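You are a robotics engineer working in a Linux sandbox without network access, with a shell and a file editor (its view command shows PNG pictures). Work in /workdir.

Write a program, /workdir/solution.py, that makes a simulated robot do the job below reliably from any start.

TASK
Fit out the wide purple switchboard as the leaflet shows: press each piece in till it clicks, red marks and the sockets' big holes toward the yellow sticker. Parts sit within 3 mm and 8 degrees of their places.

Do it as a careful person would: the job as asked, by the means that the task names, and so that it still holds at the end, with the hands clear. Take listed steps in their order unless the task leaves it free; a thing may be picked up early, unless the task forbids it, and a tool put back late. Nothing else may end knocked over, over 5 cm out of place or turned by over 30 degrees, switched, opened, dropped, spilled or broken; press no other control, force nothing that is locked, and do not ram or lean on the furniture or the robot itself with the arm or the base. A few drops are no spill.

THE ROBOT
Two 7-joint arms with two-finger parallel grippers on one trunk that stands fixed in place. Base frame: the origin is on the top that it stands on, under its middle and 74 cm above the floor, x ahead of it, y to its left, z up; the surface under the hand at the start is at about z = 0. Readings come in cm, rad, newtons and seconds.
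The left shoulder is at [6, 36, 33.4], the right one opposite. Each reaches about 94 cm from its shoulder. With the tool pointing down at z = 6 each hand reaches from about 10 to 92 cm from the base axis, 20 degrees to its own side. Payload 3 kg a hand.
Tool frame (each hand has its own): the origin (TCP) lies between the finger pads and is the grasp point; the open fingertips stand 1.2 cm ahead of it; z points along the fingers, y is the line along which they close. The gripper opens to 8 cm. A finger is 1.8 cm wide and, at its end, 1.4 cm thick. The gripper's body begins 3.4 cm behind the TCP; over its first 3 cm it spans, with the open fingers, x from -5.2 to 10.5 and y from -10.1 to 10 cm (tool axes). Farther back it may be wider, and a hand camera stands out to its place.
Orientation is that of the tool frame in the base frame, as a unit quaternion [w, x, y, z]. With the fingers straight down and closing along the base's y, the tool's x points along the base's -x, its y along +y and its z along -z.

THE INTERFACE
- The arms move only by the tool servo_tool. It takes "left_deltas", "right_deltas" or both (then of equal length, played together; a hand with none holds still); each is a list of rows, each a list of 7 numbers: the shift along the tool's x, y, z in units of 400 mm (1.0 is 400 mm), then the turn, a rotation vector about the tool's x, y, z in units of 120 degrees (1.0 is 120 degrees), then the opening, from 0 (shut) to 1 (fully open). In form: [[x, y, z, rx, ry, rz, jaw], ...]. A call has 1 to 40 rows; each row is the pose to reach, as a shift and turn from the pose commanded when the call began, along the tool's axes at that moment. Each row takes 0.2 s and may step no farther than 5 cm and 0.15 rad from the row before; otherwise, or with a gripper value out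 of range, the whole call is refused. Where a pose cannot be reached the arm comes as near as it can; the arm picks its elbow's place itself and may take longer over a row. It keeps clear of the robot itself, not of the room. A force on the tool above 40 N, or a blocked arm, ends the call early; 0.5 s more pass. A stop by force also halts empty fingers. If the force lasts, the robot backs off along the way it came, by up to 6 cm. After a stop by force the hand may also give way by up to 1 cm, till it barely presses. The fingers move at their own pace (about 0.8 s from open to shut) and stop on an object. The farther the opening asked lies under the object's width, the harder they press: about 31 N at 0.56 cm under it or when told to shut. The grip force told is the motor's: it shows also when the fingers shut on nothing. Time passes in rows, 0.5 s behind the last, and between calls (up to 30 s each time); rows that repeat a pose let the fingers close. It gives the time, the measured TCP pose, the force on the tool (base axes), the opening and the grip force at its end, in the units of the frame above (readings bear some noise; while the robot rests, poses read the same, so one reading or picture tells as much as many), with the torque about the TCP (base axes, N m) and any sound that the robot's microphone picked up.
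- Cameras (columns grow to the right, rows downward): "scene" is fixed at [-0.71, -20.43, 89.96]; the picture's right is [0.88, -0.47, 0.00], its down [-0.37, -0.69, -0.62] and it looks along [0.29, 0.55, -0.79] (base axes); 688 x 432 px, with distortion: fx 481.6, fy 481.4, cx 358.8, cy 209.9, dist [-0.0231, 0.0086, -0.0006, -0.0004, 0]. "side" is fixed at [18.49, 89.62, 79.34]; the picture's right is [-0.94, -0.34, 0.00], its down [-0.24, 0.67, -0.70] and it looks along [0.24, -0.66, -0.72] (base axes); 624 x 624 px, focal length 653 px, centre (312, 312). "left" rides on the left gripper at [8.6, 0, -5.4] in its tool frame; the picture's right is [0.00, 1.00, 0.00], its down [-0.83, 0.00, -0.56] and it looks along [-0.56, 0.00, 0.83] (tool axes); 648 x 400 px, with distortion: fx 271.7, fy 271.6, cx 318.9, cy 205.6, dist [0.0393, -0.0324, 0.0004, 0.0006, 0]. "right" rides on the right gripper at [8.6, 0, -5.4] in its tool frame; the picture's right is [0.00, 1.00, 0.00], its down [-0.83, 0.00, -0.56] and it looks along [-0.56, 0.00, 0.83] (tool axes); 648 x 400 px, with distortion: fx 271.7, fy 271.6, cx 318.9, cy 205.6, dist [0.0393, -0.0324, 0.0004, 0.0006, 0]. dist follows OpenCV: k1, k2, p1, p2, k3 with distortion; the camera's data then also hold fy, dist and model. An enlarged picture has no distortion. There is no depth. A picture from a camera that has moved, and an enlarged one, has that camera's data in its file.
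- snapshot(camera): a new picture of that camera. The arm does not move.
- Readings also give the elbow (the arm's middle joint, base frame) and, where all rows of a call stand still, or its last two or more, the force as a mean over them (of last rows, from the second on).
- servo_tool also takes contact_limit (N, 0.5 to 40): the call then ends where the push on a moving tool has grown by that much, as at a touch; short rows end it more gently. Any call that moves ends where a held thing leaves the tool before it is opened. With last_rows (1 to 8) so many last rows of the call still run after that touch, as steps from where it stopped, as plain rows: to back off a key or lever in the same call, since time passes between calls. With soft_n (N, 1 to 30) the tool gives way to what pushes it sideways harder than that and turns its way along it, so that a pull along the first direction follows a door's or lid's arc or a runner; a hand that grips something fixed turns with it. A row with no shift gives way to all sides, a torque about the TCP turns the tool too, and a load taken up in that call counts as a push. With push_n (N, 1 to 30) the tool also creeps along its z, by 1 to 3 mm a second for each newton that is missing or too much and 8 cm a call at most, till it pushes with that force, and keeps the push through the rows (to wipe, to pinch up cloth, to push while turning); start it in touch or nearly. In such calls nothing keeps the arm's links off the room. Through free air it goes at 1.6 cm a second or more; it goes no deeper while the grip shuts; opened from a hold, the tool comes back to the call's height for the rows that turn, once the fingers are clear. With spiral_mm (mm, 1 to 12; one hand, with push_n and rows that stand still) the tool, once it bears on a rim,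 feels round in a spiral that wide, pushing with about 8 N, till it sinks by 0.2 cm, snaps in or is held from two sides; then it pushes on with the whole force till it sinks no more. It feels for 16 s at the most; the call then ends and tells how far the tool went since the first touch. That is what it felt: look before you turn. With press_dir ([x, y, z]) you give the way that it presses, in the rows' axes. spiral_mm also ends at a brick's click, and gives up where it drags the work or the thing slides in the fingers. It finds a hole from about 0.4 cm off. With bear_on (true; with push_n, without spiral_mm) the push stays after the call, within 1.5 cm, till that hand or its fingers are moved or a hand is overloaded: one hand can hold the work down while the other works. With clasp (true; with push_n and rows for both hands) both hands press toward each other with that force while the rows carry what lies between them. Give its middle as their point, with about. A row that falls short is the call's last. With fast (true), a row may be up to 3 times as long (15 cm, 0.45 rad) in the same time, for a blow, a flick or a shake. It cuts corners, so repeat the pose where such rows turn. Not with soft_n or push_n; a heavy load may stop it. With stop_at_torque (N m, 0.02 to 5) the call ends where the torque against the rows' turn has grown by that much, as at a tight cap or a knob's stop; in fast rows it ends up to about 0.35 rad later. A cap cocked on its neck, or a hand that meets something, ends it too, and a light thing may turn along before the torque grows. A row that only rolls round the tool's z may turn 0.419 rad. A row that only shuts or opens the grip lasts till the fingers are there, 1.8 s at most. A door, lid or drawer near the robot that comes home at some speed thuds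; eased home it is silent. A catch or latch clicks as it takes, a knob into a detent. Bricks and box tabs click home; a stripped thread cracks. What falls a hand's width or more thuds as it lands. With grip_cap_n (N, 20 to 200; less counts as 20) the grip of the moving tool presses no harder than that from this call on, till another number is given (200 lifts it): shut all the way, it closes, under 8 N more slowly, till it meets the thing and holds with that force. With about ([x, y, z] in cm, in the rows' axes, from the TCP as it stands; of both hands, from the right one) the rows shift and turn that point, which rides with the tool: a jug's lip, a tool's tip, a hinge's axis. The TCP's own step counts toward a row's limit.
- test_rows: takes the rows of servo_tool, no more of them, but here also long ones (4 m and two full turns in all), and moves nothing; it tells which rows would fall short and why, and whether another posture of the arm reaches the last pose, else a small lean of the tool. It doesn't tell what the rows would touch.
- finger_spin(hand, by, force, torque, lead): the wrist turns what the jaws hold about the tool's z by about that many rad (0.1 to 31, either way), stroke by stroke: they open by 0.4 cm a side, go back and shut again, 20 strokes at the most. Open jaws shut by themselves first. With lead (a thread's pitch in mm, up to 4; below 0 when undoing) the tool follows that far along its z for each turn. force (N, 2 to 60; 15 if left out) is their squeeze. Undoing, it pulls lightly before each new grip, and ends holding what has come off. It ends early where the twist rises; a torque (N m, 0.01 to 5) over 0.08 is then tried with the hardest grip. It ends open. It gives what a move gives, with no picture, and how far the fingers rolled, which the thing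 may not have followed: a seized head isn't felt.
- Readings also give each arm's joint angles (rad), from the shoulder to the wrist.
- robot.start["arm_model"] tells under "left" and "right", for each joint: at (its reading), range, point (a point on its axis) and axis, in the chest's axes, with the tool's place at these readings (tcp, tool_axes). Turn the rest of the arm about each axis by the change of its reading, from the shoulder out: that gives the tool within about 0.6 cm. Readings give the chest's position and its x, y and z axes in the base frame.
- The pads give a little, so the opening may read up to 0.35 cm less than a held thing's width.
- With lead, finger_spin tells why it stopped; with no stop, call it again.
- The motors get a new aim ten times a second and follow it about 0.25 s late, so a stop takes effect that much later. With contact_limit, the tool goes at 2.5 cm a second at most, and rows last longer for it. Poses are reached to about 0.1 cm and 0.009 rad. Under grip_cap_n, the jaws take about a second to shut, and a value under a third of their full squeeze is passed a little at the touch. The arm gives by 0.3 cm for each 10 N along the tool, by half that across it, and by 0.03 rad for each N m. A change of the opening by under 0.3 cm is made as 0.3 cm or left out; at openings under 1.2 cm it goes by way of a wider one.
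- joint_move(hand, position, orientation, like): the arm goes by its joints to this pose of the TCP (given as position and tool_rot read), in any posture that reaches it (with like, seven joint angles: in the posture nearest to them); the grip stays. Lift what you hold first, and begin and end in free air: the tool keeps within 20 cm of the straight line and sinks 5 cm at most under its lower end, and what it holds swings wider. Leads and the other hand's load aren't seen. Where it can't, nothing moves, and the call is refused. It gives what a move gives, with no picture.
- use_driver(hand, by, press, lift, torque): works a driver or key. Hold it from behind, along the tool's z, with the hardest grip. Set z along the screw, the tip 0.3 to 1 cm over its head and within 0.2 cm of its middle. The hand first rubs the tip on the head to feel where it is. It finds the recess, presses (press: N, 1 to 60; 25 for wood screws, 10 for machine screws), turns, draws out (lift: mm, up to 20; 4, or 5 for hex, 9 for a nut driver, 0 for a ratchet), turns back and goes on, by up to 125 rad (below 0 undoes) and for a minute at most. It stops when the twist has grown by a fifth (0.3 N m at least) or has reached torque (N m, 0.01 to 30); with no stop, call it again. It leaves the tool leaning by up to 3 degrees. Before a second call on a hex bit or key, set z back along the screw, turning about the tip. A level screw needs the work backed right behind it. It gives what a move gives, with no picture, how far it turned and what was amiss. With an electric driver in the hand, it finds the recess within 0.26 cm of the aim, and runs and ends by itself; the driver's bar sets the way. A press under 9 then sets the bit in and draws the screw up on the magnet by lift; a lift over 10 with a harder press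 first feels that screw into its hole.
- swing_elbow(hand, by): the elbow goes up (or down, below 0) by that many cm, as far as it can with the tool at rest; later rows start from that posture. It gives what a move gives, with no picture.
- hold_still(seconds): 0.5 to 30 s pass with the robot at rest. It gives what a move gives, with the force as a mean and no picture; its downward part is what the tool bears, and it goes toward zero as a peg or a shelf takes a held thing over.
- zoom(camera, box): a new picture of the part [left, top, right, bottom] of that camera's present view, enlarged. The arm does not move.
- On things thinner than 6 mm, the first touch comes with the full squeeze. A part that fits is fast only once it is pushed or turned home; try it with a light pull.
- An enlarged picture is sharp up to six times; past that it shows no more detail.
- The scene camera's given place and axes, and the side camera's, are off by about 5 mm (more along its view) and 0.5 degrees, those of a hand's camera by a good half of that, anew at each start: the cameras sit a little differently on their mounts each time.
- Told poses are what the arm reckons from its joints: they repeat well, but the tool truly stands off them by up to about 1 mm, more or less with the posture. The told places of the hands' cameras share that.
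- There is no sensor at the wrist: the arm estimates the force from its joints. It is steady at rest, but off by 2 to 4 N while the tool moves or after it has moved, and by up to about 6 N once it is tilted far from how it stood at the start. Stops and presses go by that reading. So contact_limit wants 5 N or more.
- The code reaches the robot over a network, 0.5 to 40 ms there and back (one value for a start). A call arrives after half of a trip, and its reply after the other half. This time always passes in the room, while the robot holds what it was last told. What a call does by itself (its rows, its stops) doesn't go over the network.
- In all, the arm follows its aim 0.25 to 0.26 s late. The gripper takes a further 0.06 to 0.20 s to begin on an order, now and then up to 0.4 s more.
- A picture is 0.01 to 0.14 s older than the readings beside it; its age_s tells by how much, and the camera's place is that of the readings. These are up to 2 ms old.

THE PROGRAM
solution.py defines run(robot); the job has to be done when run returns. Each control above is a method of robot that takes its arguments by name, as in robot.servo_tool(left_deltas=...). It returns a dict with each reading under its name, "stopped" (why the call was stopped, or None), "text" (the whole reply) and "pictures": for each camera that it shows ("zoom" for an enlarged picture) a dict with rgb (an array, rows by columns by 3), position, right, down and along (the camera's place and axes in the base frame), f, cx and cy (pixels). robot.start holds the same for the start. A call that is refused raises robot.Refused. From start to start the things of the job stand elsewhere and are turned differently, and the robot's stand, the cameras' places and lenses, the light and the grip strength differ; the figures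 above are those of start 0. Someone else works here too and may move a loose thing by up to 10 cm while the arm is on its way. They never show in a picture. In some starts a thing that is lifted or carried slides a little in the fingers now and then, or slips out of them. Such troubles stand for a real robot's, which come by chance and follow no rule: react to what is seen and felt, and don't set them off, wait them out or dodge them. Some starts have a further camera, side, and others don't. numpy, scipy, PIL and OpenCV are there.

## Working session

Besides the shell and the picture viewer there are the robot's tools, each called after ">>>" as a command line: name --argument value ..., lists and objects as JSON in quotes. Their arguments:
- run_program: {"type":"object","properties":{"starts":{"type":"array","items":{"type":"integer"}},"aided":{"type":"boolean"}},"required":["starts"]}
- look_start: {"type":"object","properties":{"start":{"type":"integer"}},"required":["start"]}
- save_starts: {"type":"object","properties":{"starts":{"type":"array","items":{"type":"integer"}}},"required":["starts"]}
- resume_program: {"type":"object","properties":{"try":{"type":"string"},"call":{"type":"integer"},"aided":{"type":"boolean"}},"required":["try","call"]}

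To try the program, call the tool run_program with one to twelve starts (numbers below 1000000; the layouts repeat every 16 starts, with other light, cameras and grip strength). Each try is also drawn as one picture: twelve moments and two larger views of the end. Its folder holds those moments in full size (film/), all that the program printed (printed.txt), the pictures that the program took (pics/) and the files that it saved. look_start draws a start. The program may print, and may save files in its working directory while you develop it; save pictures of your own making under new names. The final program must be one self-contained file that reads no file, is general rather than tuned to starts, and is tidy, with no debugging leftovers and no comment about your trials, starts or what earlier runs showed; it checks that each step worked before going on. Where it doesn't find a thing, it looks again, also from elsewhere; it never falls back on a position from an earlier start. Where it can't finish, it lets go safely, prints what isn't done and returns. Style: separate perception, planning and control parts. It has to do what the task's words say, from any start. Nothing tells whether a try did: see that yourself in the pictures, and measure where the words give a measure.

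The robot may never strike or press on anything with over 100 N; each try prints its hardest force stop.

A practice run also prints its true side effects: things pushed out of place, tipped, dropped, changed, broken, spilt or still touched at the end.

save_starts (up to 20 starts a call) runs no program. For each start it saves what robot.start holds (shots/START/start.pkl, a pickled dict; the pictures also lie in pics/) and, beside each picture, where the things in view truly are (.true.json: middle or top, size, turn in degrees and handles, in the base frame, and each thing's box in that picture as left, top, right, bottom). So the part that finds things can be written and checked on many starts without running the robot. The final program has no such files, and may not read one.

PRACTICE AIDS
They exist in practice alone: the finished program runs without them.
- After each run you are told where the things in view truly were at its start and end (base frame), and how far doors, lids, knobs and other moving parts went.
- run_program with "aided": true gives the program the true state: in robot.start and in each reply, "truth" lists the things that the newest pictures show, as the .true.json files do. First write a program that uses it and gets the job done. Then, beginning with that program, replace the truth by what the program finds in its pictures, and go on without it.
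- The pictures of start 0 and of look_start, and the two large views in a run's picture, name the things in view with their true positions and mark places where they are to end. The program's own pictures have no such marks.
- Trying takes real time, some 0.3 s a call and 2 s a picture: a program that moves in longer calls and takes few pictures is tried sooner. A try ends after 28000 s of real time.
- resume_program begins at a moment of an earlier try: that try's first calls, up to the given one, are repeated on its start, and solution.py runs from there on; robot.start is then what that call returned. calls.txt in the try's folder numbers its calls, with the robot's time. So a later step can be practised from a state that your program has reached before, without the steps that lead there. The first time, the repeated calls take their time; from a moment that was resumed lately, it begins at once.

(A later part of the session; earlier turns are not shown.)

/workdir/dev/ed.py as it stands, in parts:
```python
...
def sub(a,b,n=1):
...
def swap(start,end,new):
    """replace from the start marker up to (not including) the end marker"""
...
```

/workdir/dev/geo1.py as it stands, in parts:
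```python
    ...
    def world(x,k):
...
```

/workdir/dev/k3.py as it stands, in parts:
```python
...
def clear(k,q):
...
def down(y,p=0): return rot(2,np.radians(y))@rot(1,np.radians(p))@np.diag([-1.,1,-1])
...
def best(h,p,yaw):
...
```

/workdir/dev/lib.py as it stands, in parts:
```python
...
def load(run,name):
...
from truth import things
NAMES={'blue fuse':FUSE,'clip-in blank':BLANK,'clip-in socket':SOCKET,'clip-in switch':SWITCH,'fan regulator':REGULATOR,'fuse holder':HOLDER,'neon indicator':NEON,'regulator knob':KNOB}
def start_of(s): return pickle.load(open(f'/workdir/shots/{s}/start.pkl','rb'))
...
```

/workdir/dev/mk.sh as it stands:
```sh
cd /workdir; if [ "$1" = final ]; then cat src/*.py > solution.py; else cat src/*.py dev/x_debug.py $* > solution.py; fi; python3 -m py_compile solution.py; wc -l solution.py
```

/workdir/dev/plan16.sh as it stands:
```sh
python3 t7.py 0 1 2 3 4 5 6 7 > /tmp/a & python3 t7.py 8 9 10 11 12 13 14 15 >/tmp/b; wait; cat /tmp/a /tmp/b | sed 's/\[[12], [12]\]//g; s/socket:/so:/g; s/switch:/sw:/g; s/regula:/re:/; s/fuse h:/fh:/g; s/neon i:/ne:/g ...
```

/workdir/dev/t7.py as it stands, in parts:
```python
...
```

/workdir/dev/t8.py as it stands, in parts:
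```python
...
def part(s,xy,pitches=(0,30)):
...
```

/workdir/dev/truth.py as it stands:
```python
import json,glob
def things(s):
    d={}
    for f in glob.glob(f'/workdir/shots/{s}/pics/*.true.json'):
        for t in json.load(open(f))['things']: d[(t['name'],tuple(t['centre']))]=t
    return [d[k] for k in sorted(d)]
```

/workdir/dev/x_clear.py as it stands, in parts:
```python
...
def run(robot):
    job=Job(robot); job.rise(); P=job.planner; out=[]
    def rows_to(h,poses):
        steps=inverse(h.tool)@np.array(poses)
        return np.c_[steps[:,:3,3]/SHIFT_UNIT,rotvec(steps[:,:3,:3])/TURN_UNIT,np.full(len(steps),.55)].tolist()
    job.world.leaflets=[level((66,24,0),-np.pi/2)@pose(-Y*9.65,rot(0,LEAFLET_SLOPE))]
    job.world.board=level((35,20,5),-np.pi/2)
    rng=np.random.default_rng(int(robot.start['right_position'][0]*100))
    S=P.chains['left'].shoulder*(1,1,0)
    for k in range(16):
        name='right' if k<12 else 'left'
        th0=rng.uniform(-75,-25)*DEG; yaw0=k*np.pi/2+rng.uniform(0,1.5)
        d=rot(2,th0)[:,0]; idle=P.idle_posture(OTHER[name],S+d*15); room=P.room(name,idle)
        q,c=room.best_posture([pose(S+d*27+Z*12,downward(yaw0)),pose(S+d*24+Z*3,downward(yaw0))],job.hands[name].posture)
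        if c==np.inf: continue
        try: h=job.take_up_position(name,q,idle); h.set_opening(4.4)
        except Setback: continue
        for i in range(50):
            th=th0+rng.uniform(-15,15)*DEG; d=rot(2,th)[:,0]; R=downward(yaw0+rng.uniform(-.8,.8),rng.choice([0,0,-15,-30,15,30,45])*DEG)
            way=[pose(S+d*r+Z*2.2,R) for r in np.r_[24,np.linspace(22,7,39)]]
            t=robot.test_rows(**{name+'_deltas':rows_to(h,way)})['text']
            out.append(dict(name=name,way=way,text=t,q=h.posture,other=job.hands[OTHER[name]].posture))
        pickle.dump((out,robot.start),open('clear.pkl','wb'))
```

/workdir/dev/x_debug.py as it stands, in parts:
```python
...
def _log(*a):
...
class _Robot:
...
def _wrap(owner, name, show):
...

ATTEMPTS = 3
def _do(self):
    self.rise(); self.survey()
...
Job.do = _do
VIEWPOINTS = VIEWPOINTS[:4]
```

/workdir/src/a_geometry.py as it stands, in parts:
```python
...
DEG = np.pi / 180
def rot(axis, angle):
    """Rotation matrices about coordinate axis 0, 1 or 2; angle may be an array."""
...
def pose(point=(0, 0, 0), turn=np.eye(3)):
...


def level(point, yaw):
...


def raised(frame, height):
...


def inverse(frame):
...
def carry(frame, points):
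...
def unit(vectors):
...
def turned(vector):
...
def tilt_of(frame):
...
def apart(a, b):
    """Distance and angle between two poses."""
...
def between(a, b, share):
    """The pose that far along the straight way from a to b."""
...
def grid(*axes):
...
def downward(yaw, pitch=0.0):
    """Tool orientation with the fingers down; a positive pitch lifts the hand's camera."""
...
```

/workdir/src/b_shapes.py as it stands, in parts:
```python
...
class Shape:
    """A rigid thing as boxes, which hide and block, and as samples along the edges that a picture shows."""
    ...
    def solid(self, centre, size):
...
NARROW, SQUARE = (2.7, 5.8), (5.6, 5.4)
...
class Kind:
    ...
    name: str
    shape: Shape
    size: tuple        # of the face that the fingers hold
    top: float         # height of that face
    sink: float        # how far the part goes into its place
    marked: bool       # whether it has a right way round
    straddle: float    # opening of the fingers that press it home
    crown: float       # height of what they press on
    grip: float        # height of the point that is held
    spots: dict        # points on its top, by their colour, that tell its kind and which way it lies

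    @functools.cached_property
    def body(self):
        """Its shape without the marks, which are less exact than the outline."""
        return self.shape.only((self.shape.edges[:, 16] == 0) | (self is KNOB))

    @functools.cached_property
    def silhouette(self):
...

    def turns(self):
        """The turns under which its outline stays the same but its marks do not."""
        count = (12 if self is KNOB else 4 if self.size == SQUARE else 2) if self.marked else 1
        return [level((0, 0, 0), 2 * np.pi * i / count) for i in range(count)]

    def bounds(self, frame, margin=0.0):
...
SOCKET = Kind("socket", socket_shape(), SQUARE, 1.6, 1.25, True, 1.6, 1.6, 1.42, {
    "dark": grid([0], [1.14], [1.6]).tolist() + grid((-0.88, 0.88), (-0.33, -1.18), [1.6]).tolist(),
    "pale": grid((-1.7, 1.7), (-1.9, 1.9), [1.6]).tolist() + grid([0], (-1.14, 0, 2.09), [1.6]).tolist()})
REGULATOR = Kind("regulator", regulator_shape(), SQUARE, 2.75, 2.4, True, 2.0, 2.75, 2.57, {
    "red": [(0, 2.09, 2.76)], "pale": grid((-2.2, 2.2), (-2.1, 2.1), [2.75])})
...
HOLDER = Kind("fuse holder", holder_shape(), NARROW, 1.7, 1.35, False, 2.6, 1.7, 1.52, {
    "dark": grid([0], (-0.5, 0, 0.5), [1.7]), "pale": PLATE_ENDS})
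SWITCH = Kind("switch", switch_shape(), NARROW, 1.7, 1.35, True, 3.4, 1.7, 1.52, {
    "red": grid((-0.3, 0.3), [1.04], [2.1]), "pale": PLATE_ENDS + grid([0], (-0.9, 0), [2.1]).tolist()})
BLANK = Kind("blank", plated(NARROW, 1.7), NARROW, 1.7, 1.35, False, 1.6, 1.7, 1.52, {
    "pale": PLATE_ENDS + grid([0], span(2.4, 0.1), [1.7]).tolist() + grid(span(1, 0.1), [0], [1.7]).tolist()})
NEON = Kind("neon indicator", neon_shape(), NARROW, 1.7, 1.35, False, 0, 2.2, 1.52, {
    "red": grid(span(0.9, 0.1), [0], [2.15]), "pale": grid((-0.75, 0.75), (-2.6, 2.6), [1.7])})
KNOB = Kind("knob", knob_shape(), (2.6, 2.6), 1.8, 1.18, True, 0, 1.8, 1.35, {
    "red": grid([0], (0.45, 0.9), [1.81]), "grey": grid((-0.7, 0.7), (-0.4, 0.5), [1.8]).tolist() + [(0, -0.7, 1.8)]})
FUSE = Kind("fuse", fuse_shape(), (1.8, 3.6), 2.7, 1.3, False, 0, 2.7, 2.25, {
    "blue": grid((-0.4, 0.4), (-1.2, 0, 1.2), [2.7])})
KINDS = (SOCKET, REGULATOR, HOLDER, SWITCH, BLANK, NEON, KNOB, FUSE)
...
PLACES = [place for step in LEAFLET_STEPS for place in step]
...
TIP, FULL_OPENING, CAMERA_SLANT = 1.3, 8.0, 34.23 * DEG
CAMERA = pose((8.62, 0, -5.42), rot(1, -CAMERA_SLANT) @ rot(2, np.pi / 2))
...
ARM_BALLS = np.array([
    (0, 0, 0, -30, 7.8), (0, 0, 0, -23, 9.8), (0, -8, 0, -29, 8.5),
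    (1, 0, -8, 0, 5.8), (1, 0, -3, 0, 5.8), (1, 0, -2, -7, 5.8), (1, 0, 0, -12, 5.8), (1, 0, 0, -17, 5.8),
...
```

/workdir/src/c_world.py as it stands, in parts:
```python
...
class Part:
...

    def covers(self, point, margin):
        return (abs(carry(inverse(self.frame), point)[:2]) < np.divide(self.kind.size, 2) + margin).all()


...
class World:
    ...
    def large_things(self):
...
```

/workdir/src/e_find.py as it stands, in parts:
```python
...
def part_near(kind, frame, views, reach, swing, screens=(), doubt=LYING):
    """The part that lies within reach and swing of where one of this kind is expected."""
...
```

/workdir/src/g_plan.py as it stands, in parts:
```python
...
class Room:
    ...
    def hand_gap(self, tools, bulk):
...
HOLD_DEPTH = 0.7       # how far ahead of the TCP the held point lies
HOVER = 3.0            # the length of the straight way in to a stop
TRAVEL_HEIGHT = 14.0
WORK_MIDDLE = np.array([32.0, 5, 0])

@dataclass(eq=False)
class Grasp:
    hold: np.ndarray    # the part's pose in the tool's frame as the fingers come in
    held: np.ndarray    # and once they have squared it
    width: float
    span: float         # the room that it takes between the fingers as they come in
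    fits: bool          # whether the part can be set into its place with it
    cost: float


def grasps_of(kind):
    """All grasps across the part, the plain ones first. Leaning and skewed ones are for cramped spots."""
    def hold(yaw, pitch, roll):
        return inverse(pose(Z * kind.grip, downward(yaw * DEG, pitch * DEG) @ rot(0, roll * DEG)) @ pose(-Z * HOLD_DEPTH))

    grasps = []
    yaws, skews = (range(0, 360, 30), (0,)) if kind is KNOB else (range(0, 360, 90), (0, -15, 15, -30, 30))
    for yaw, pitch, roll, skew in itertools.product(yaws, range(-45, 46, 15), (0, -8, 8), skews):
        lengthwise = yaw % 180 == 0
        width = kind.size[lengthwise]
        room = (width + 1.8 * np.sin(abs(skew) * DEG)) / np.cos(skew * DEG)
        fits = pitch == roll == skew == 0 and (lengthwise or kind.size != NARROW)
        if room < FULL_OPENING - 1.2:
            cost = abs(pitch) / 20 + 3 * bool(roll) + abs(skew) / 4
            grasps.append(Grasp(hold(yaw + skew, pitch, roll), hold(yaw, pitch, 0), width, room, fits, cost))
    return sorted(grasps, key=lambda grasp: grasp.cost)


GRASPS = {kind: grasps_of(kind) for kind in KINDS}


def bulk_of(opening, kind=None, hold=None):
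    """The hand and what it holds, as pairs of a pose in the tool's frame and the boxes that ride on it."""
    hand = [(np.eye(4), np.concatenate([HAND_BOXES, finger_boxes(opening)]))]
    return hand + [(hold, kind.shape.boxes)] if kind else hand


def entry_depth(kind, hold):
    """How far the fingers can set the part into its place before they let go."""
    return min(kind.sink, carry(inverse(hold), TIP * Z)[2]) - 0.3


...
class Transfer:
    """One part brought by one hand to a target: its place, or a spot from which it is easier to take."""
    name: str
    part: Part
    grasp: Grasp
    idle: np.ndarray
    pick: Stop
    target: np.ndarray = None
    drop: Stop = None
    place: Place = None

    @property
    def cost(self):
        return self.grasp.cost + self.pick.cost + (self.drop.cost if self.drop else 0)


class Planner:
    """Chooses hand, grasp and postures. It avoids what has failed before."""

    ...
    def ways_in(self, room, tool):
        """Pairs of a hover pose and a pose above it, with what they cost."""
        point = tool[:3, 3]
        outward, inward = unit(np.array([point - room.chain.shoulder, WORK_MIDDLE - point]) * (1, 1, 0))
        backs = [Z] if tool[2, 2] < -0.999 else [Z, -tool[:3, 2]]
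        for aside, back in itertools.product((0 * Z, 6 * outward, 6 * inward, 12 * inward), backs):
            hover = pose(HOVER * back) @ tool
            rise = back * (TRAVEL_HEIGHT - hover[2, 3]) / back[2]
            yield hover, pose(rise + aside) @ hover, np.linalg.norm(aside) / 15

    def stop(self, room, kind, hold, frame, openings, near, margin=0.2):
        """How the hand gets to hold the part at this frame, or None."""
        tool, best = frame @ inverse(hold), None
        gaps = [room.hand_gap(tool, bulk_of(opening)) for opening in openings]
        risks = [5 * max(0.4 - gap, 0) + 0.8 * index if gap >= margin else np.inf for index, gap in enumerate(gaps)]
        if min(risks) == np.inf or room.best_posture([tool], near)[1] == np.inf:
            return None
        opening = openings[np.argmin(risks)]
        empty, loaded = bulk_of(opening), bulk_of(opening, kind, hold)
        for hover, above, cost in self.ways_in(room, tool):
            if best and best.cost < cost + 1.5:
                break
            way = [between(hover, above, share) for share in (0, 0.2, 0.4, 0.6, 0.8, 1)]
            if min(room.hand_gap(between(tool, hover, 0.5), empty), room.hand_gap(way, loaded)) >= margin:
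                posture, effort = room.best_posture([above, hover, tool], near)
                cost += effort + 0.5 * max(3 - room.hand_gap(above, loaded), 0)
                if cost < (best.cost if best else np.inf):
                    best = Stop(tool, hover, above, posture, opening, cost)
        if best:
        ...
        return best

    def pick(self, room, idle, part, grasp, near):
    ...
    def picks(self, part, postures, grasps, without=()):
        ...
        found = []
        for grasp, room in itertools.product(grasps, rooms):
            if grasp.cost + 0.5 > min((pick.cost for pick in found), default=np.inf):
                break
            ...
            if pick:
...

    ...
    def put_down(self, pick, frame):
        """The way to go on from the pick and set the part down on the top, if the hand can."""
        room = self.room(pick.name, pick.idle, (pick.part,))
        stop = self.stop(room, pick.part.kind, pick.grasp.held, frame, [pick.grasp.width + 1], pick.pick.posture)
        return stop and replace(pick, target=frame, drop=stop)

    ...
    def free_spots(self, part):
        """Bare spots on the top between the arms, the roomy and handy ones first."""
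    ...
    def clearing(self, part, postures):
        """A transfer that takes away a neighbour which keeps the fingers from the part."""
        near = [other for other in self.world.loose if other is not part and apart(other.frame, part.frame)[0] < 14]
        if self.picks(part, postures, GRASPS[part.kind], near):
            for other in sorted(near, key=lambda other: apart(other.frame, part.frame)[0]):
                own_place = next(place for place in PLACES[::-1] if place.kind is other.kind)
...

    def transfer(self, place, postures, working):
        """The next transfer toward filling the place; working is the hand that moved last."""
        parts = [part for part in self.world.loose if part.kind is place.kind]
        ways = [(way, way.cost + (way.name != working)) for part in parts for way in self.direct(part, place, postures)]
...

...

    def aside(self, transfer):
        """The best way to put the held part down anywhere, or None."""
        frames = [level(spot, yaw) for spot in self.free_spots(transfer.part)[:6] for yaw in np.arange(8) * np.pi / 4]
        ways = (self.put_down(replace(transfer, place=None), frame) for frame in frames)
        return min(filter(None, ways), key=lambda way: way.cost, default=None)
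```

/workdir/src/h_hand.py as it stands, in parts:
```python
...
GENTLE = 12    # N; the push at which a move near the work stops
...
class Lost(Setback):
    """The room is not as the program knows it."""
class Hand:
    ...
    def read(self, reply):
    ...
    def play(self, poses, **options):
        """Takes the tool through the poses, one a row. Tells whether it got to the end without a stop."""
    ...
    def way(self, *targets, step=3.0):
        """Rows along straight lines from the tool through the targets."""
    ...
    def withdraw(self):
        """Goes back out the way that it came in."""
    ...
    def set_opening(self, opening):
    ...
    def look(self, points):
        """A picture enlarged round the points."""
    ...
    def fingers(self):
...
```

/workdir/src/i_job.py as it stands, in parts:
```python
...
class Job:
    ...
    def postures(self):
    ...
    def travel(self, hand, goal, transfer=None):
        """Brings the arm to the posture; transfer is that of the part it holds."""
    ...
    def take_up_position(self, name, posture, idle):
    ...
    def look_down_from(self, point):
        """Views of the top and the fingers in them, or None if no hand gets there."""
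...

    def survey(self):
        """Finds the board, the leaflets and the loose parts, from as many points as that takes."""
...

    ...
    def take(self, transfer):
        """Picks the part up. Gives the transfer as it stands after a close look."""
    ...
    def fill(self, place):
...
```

```bash
cd /workdir/dev; python3 - <<'EOF'
from ed import *
sub("(0, 0, 0, -23, 9.8)","(0, 0, 0, -23.4, 8.9)")
sub("""    grip: float        # height of the point that is held
""","""    grip: float        # height of the point that is held
""")
sub('''    def turns(self):''','''    @property
    def foot(self):
        """Size and height of where the fingers hold it from behind."""
        centre, half = self.shape.boxes[0]
        return (self.size if self is KNOB else tuple(2 * half[:2])), min(2 * centre[2] - 1.1, 1.0)

    def turns(self):''')
sub('''    def covers(self, point, margin):''','''    @property
    def stray(self):
        """Whether it lies any other way than upright on the top."""
        return tilt_of(self.frame) > 3 * DEG or abs(self.frame[2, 3]) > 0.3

    def covers(self, point, margin):''')
swap("@dataclass(eq=False)\nclass Grasp:","def bulk_of(",'''@dataclass(eq=False)
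class Grasp:
    """A way to hold a part, in the part's frame. Leaning, skewed, off-centre and shallow ones are for cramped spots."""
    kind: Kind
    yaw: float
    pitch: float = 0.0      # round the line along which the fingers close; a half turn comes from behind
    roll: float = 0.0
    skew: float = 0.0
    offset: float = 0.0     # as a share of the way from the middle toward the end
    shallow: bool = False
    by_foot: bool = False
    cost: float = 0.0

    @property
    def across(self):
        """The axis of the part along which the fingers close."""
        return int(abs(np.cos(self.yaw)) > 0.5)

    @property
    def size(self):
        return self.kind.foot[0] if self.by_foot else self.kind.size

    @property
    def width(self):
        return self.size[self.across]

    @property
    def span(self):
        """The room that the part takes between the fingers as they come in."""
        return (self.width + 1.8 * np.sin(abs(self.skew))) / np.cos(self.skew)

    @property
    def fits(self):
        """Whether the part can be set into its place with it."""
        plain = not (self.pitch or self.roll or self.skew or self.offset or self.shallow or self.by_foot)
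        return plain and (self.across == 1 or self.kind.size != NARROW)

    def seen_from(self, turn):
        point = rot(2, self.yaw) @ X * self.offset * (self.size[1 - self.across] / 2 - 0.7)
        point[2] = self.kind.foot[1] if self.by_foot else self.kind.grip
        return inverse(pose(point, turn) @ pose(-Z * (HOLD_DEPTH + 0.3 * self.shallow)))

    @functools.cached_property
    def hold(self):
        """The part's pose in the tool's frame as the fingers come in."""
        return self.seen_from(downward(self.yaw + self.skew, self.pitch) @ rot(0, self.roll))

    @functools.cached_property
    def held(self):
        """And once they have squared it."""
        return self.seen_from(downward(self.yaw, self.pitch))


def grasps_of(kind, frame=None):
    """The grasps of an upright part, or of a stray one at the frame, the plain ones first.
    Those of a stray one are the plainer the nearer to upright they can set it down."""
    stray, round_one = frame is not None, kind is KNOB
    skews = (0,) if stray or round_one else (0, -15, 15, -30, 30)
    rolls = (0, -8, 8, -16, 16) if stray else (0, -8, 8)
    grasps = []
    for yaw, pitch in itertools.product(range(0, 360, 15 if round_one else 90), range(-180, 180, 15)):
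        turn = (frame[:3, :3] if stray else np.eye(3)) @ downward(yaw * DEG, pitch * DEG)
        lean = np.arccos(min(-turn[2, 2], 1)) / DEG
        if lean > 50:
            continue
        for roll, skew, offset, shallow, by_foot in itertools.product(
                rolls, skews, (0,) if round_one else (0, -1, 1), {False, stray}, {False, abs(pitch) >= 90}):
            cost = (lean / 20 + abs(roll) / 2.7 + abs(skew) / 4 + 2 * abs(offset) + 3 * shallow
                    + max(pitch - 50, -30 - pitch, 0) / 5)
            grasps.append(Grasp(kind, *np.radians([yaw, pitch, roll, skew]), offset, shallow, by_foot, cost))
    return sorted((grasp for grasp in grasps if grasp.span < FULL_OPENING - 1.2), key=lambda grasp: grasp.cost)


GRASPS = {kind: grasps_of(kind) for kind in KINDS}


''')
sub('''def entry_depth(kind, hold):''','''def lowest(frame, boxes):
    return (carry(frame, boxes[:, 0])[:, 2] - boxes[:, 1] @ abs(frame[2, :3])).min()


def release_pose(grasp, opening):
    """The pose nearest to upright in which the held part can be let go on or just over the top, about the origin."""
    for tilt in np.arange(0, 150, 10) * DEG:
        frame = pose(turn=rot(2, grasp.yaw) @ rot(1, -np.sign(grasp.pitch) * tilt) @ rot(2, -grasp.yaw))
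        frame = raised(frame, -lowest(frame, grasp.kind.shape.boxes))
        drop = max(0.3 - lowest(frame @ inverse(grasp.held), bulk_of(opening)[0][1]), 0)
        if drop <= 0.2 + 0.8 * tilt:
            break
    return raised(frame, drop)


def entry_depth(kind, hold):''')
sub('''        backs = [Z] if tool[2, 2] < -0.999 else [Z, -tool[:3, 2]]
        for aside, back in itertools.product((0 * Z, 6 * outward, 6 * inward, 12 * inward), backs):
            hover = pose(HOVER * back) @ tool
            rise = back * (TRAVEL_HEIGHT - hover[2, 3]) / back[2]
            yield hover, pose(rise + aside) @ hover, np.linalg.norm(aside) / 15
''','''        axis = -tool[:3, 2]
        backs = [(Z, Z, 0)] if axis[2] > 0.999 else [(axis, Z, 0), (Z, Z, 0.5)] + [(axis, axis, 0)] * bool(axis[2] > 0.6)
        for aside, (back, up, cost) in itertools.product((0 * Z, 6 * outward, 6 * inward, 12 * inward), backs):
            hover = pose(HOVER * back) @ tool
            rise = up * max(TRAVEL_HEIGHT - hover[2, 3], 1) / up[2]
            yield hover, pose(rise + aside) @ hover, cost + np.linalg.norm(aside) / 15
''')
sub("""            if best and best.cost < cost + 1.5:
                break
""","""            if best and best.cost < cost + 1.5:
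                continue
""")
sub('''        stop = self.stop(room, pick.part.kind, pick.grasp.held, frame, [pick.grasp.width + 1], pick.pick.posture)
''','''        opening = pick.part.kind.size[pick.grasp.across] + 1
        stop = self.stop(room, pick.part.kind, pick.grasp.held, frame, [opening], pick.pick.posture)
''')
swap("    def aside(self, transfer):",None,'''    def aside(self, transfer):
        """The best way to put the held part down anywhere, as near to upright as can be, or None."""
        transfer, release = replace(transfer, place=None), release_pose(transfer.grasp, FULL_OPENING)
        ways = []
        for count, spot in enumerate(self.free_spots(transfer.part)[:10]):
            if count < 2 or not ways:
                ways += filter(None, (self.put_down(transfer, level(spot, yaw) @ release) for yaw in np.arange(8) * np.pi / 4))
        return min(ways, key=lambda way: way.cost, default=None)

    def rescue(self, part, postures):
        """A transfer that brings a stray part onto the top, upright or nearer to it, or None."""
        picks = self.picks(part, postures, grasps_of(part.kind, part.frame))
        return next(filter(None, map(self.aside, picks)), None) or self.clearing(part, postures)
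''')
sub('''        near = [other for other in self.world.loose if other is not part and apart(other.frame, part.frame)[0] < 14]
        if self.picks(part, postures, GRASPS[part.kind], near):''','''        near = [other for other in self.world.loose
                if other is not part and not other.stray and apart(other.frame, part.frame)[0] < 14]
        if self.picks(part, postures, grasps_of(part.kind, part.frame) if part.stray else GRASPS[part.kind], near):''')
sub("parts = [part for part in self.world.loose if part.kind is place.kind]","parts = [part for part in self.world.loose if part.kind is place.kind and not part.stray]")
EOF
OMP_NUM_THREADS=1 bash plan16.sh; python3 -c "
from lib import *
print([(k.name,k.foot,len(GRASPS[k])) for k in KINDS])"
```

```text
0 20 s so:r1.1 so:r1.8 re:r3.8 fh:r0.9 sw:l5.4 sw:l7.5 sw:r4.2 S[15.  25.2]c0.7 sw:r2.4 sw:r2.5 S[23.5 32.2]c0.0 sw:r2.6 sw:r4.1 S[21.5 39.4]c1.5 sw:r2.6 bl:l4.9 ne:r2.6 knob:r0.6 fuse:r0.7
1 11 s so:r2.0 so:l1.5 re:l0.8 fh:l2.2 sw:r2.4 sw:r2.6 sw:r3.1 sw:r4.1 sw:l5.0 bl:l3.6[2, 3] S[55.1 32.8]c1.5 bl:l2.5 ne:r3.5 knob:r2.2 fuse:r2.5
2 21 s so:l3.1 so:r3.2 re:r1.1 fh:r2.4 S[14.  21.3]c1.5 fh:l2.3 sw:l5.6 sw:l5.8 sw:l6.0 sw:l6.9 sw:l7.1 bl:l1.6 S[47.5 62.4]c0.0 bl:r2.5 ne:l7.5 knob:r2.2 fuse:l5.2
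3 13 s so:l1.8 so:l2.1 re:l1.6 fh:r2.5 S[12.7  1. ]c0.7 fh:r1.4 sw:r2.7 sw:r2.4 sw:r3.2 sw:r2.9 S[20.  26.9]c0.0 sw:r3.2 sw:r1.5 S[39.6 32.5]c0.0 sw:r2.7 bl:l0.9 S[54.3 42.6]c0.0 bl:l3.0 ne:l5.0 knob:l1.5 fuse:r2.2
4 15 s so:r2.6 so:l1.6 re:l0.5 fh:l2.3 sw:r2.5 sw:r4.1 sw:l3.8 sw:r3.1 S[10.  17.3]c0.0 sw:l3.3 sw:r6.5 S[ 3.2 23.2]c1.5 sw:l2.8 bl:r2.9 ne:l5.0 knob:r1.6 fuse:l2.2 S[20.2  1.9]c0.7 fuse:l2.2
5 18 s so:r2.1 so:r2.2 re:r1.0 fh:r0.9 sw:r2.5 sw:l2.9 S[38.  38.2]c0.0 sw:r4.0 sw:l5.0 sw:l6.8 sw:l8.5 bl:l4.7 ne:r2.6 knob:r1.3 fuse:r4.4 S[15.4 27.3]c1.5 fuse:r1.2
6 19 s so:r0.8 so:r1.0 re:r1.1 fh:r1.6 sw:l5.8 sw:r3.4 S[10.5 22.4]c0.7 sw:r2.5 sw:l7.8 sw:l5.5 S[16.2 46.5]c2.2 sw:r2.8 sw:l1.9 S[59.8 52.1]c0.7 sw:r3.2 bl:r2.2 S[21.  30.3]c0.0 bl:r2.5 ne:r2.5 S[11.1  4.6]c0.7 ne:r2.6 knob:r1.0 fuse:r0.7
7 9 s so:r1.6 so:l1.3 re:l0.7 fh:l1.6 sw:r2.5 sw:r3.1 sw:r1.9 S[28.3 32.9]c0.0 sw:r3.5 sw:r1.5 S[42.1 32.5]c0.0 sw:r3.1 sw:l3.7 S[25.1 42. ]c2.2 sw:l3.0 bl:l3.9 ne:r4.1 knob:l0.7 fuse:l1.8
8 9 s so:r2.3 so:l1.4 re:l1.0 fh:l1.6 sw:r2.6 sw:r2.8 sw:r4.4 sw:l3.6 sw:l4.7 S[21.2 39.1]c2.2 sw:l4.0 bl:r2.5 ne:r2.4 knob:r0.5 fuse:l1.8
9 9 s so:l1.1 so:l3.1 S[38.  -8.3]c2.0 so:l0.4 re:l1.3 fh:l2.5 sw:r2.7 sw:r3.1 sw:r3.1 sw:l3.3 sw:r3.5 S[17.6 26.3]c1.5 sw:r2.6 bl:r3.5 ne:l3.4 S[ 6.7 -7.4]c0.7 ne:r2.6 knob:l1.1 fuse:l1.3
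10 23 s so:r1.1 so:r1.7 re:r1.2 fh:r1.4 sw:l6.0 sw:l7.7 sw:r3.9 S[19.6 29.2]c2.0 sw:r2.6 sw:l2.5 S[39.8 44.5]c0.0 sw:r2.6 sw:l4.4 S[17.3 47.7]c2.2 sw:r2.9 bl:l3.6 ne:l4.9 knob:l1.7 fuse:l2.8
11 14 s so:l1.6 so:l1.6 re:l1.1 fh:l1.0 sw:r2.4 sw:r2.8 sw:r3.3 sw:r3.9 sw:r3.9 bl:l3.2 ne:r3.3 S[9.5 4.7]c1.5 ne:r2.9 knob:r1.9 fuse:r3.5 S[11.8 21.7]c0.7 fuse:r1.0
12 23 s so:r1.5 so:l5.6 re:l1.1 fh:l2.4 sw:r3.1 sw:r3.2 sw:r3.9 sw:r2.8 S[24.2 35.6]c0.0 sw:r3.1 sw:l3.5[2, 3] S[57.8 36.6]c1.5 sw:l3.3 bl:r3.0 ne:r5.8 knob:l1.1 fuse:r5.6 S[ 7.9 22.9]c1.5 fuse:r1.5
13 20 s so:l4.5 S[11.6 -0.6]c2.0 so:l1.6 so:l2.4 S[ 14.7 -23.5]c0.7 so:l1.3 re:l2.8 S[ 50.3 -13.8]c1.5 regula:l0.7 fh:l3.7 sw:r2.5 sw:r2.4 sw:r3.1 sw:r4.3 sw:r5.1 S[19.8 38. ]c3.5 sw:r3.4 bl:r7.5 S[12.2 25. ]c3.5 bl:r3.5 ne:r3.5 knob:l0.7 fuse:l2.7
14 14 s so:r2.0 so:l1.3 re:l1.0 fh:r1.0 sw:r2.3 sw:r2.7 sw:r4.6 S[17.9 27.9]c2.0 sw:l3.6 sw:r2.5 S[24.1 36.7]c0.7 sw:r4.0 sw:l8.8 S[57.1 38. ]c6.0 sw:l2.7 bl:l3.3 ne:r3.2 knob:l1.1 fuse:l3.1
15 13 s so:r1.7 so:r3.4 re:l2.4 fh:l1.6 sw:r2.5 sw:r2.6 sw:r2.6 S[13.7 22.7]c0.7 sw:r3.8 sw:r2.0 S[23.8 38.4]c0.7 sw:r3.4 sw:l2.0 S[53.9 41. ]c0.7 sw:l3.0 bl:l3.8 ne:l1.2 S[ 12.9 -11. ]c0.0 ne:l0.9 S[33. -9.]c0.0 ne:l0.6 S[33. -9.]c0.0 knob:l0.5 fuse:r0.8
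[('socket', ((np.float64(3.8), np.float64(3.8)), np.float64(0.1499999999999999)), 756), ('regulator', ((np.float64(3.8), np.float64(3.8)), 1.0), 756), ('fuse holder', ((np.float64(2.2), np.float64(3.6)), np.float64(0.25)), 1008), ('switch', ((np.float64(2.2), np.float64(3.6)), np.float64(0.25)), 1008), ('blank', ((np.float64(2.2), np.float64(3.6)), np.float64(0.25)), 1008), ('neon indicator', ((np.float64(2.2), np.float64(3.6)), np.float64(0.25)), 1008), ('knob', ((2.6, 2.6), np.float64(0.7)), 504), ('fuse', ((np.float64(1.2), np.float64(2.6)), np.float64(0.19999999999999996)), 1260)]
```

```bash
cd /workdir/dev; python3 - <<'EOF'
from ed import *
sub("if grasp.cost + 0.5 > min((pick.cost for pick in found), default=np.inf):","if grasp.cost > 0.1 and grasp.cost + 0.5 > min((pick.cost for pick in found), default=np.inf):")
sub('''    def survey(self):''','''    def look_round(self, point):
        """Close views of the point from three sides, and the fingers in them."""
        inward = unit((WORK_MIDDLE - point) * (1, 1, 0))
        eyes = (point + aside * inward + height * Z for aside, height in ((0, 23), (6, 24), (0, 32), (12, 27), (12, 38)))
        viewpoint = next(filter(None, (self.planner.viewpoint(eye, self.postures()) for eye in eyes)), None)
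        if viewpoint is None:
            return []
        hand, sights = self.take_up_position(*viewpoint), []
        room, middle = self.planner.room(hand.name, viewpoint[2]), hand.tool
        hand.jaw = FULL_OPENING
        for shift in np.array([(0, 0, 0), (-4, 8, 0), (-4, -8, 0), (8, 0, 0)]):
            tool = pose(middle[:3, :3] @ CAMERA[:3, :3] @ rot(2, -np.pi / 2) @ shift) @ middle
            if room.hand_gap([between(middle, tool, 0.5), tool], bulk_of(FULL_OPENING)) > 1.5:
                hand.play(hand.way(middle, tool) + [tool], contact_limit=GENTLE) if False else hand.play(hand.way(middle, tool) + [tool])
                sights.append((hand.look(point + grid((-5.5, 5.5), (-5.5, 5.5), [0])), hand.fingers()))
        return sights

    def survey(self):''')
sub("hand.play(hand.way(middle, tool) + [tool], contact_limit=GENTLE) if False else ","")
EOF
cat > x_drop.py <<'EOF'

import copy
def _do(self):
    rng=np.random.default_rng(int(self.robot.start['right_position'][0]*100)+7); W=self.world; out=[]
    self.rise(); self.survey()
    k=K[int(self.robot.start['right_position'][0]*100)%len(K)]
    for place in PLACES[:k]:
        try: self.fill(place)
        except Setback: return
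    rest=list(PLACES[k:]); strays=[]
    for place in rest*2:
      try:
        if not any(p.kind is place.kind for p in W.loose): continue
        pl=place if place.on is None or any(f.kind is place.on for f in W.fitted) else PLACES[0]
        part=[p for p in W.loose if p.kind is place.kind][0]
        tr=self.planner.transfer(place,self.postures(),self.working)
        if tr is None: continue
        hand=self.hands[tr.name]; tr=self.take(tr); hand.withdraw(); part=tr.part
        mode=rng.choice(['table','board','low']) if tr.place else 'table'
        if mode=='table':
            tr2=self.planner.aside(tr); self.travel(hand,tr2.drop.posture,tr2)
            hand.play(hand.way(hand.tool@pose((0,0,rng.uniform(0,4)),turned(rng.normal(size=3)*.35))))
        else:
            self.travel(hand,tr.drop.posture,tr)
            if mode=='board': hand.play(hand.way(pose((*rng.uniform(-4,4,2),0))@hand.tool@pose(turn=turned(rng.normal(size=3)*.2))))
            else: hand.play(hand.way(pose((*rng.normal(size=2)*.4,rng.uniform(-1.5,1)))@tr.drop.hover))
        at=hand.tool[:3,3].copy(); hand.set_opening(tr.grasp.width+1); self.robot.hold_still(seconds=2)
        hand.play(hand.way(pose(Z*max(0,16-at[2]))@hand.tool))
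        old=part.frame[:3,3]; W.loose.remove(part)
        n0=_N[0]; sight=self.look_down_from(min(VIEWPOINTS[:2],key=lambda v:np.linalg.norm((v-at)[:2]))); survey=list(range(_N[0]-3,_N[0]+1))
        name=[n for n,kk in NAMES.items() if kk is part.kind][0]
        truth=[t for v in _TRUTH[-4:] for t in v if t['name']==name]
        known=[p.frame[:3,3] for p in W.loose]+[carry(W.board,f.point) for f in W.fitted]
        new=[t for t in truth if all(np.linalg.norm((t['centre']-p)[:2])>1 for p in known)]
        if not new: _log('NOT SEEN'); continue
        t=min(new,key=lambda t:np.linalg.norm(t['centre']-at)); c=np.array(t['centre'])
        _Z.clear(); self.look_round(c+np.r_[rng.uniform(-1,1,2),0]); 
        out.append(dict(kind=KINDS.index(part.kind),mode=mode,at=at,truth=t,survey=survey,close=list(_Z),board=W.board,leaflets=W.leaflets,fitted=[PLACES.index(f) for f in W.fitted],loose=[(KINDS.index(p.kind),p.frame) for p in W.loose if p.kind in KINDS],strays=list(strays),idle=None))
        _pickle.dump(out,open('drops.pkl','wb')); _log('DROPPED',mode,at,t)
        strays.append(c); dummy=copy.copy(REGULATOR); dummy.shape=Shape().solid((0,0,0),(5,5,3)); W.loose.append(Part(dummy,pose(c)))
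      except Setback:
        hand.set_opening(8); hand.play(hand.way(raised(hand.tool,max(0,16-hand.tool[2,3]))))
K=[0,0,2,4,6,9,11]
NAMES={'blue fuse':FUSE,'clip-in blank':BLANK,'clip-in socket':SOCKET,'clip-in switch':SWITCH,'fan regulator':REGULATOR,'fuse holder':HOLDER,'neon indicator':NEON,'regulator knob':KNOB}
_Z=[]; _TRUTH=[]
_wrap(Hand,'zoom',lambda *a,**k:_Z.append(_N[0]))
_ga=_Robot.__getattr__
def _ga2(s,k):
    f=_ga(s,k)
    def g(**kw):
        r=f(**kw)
        if k=='zoom': _TRUTH.append(r.get('truth') or [])
        return r
    return g
_Robot.__getattr__=_ga2
def _review(self,hand,part):
    seen=part_near(part.kind,part.frame,[hand.look(part.kind.bounds(part.frame,5))],2,20*DEG,[hand.fingers(),*self.world.large_things()])
    if seen.outline<.6: self.world.loose.remove(part); raise Lost('gone')
    part.frame=seen.frame
Job.review=_review
Job.do=_do
EOF
python3 - <<'EOF'
s=open('x_debug.py').read()
s=s.replace("ATTEMPTS = 3\n","ATTEMPTS = 4\n_print = print\ndef print(*a):\n    if not str(a[0]).startswith('Setback'): _print(*a)\n").replace("VIEWPOINTS = VIEWPOINTS[:4]\n","")
open('x_debug.py','w').write(s)
EOF
cd ..; bash dev/mk.sh dev/x_drop.py; python3 -c "
import pickle,json,glob
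print(json.load(open(glob.glob('shots/0/pics/*scene.true.json')[0]))['things'][1])
K=[0,0,2,4,6,9,11]
print([(s,K[int(pickle.load(open(f'shots/{s}/start.pkl','rb'))['right_position'][0]*100)%7]) for s in range(16)])"
```

```text
2023 solution.py
{'name': 'clip-in switch', 'centre': [21.5, 39.4, 1.1], 'size': [2.7, 5.8, 2.1], 'yaw': 59.0, 'tilt': 0, 'foot_top_z': [0.0, 2.1], 'box': [313, 226, 339, 240]}
[(0, 0), (1, 11), (2, 2), (3, 0), (4, 11), (5, 4), (6, 4), (7, 0), (8, 11), (9, 0), (10, 0), (11, 11), (12, 9), (13, 2), (14, 6), (15, 2)]
```

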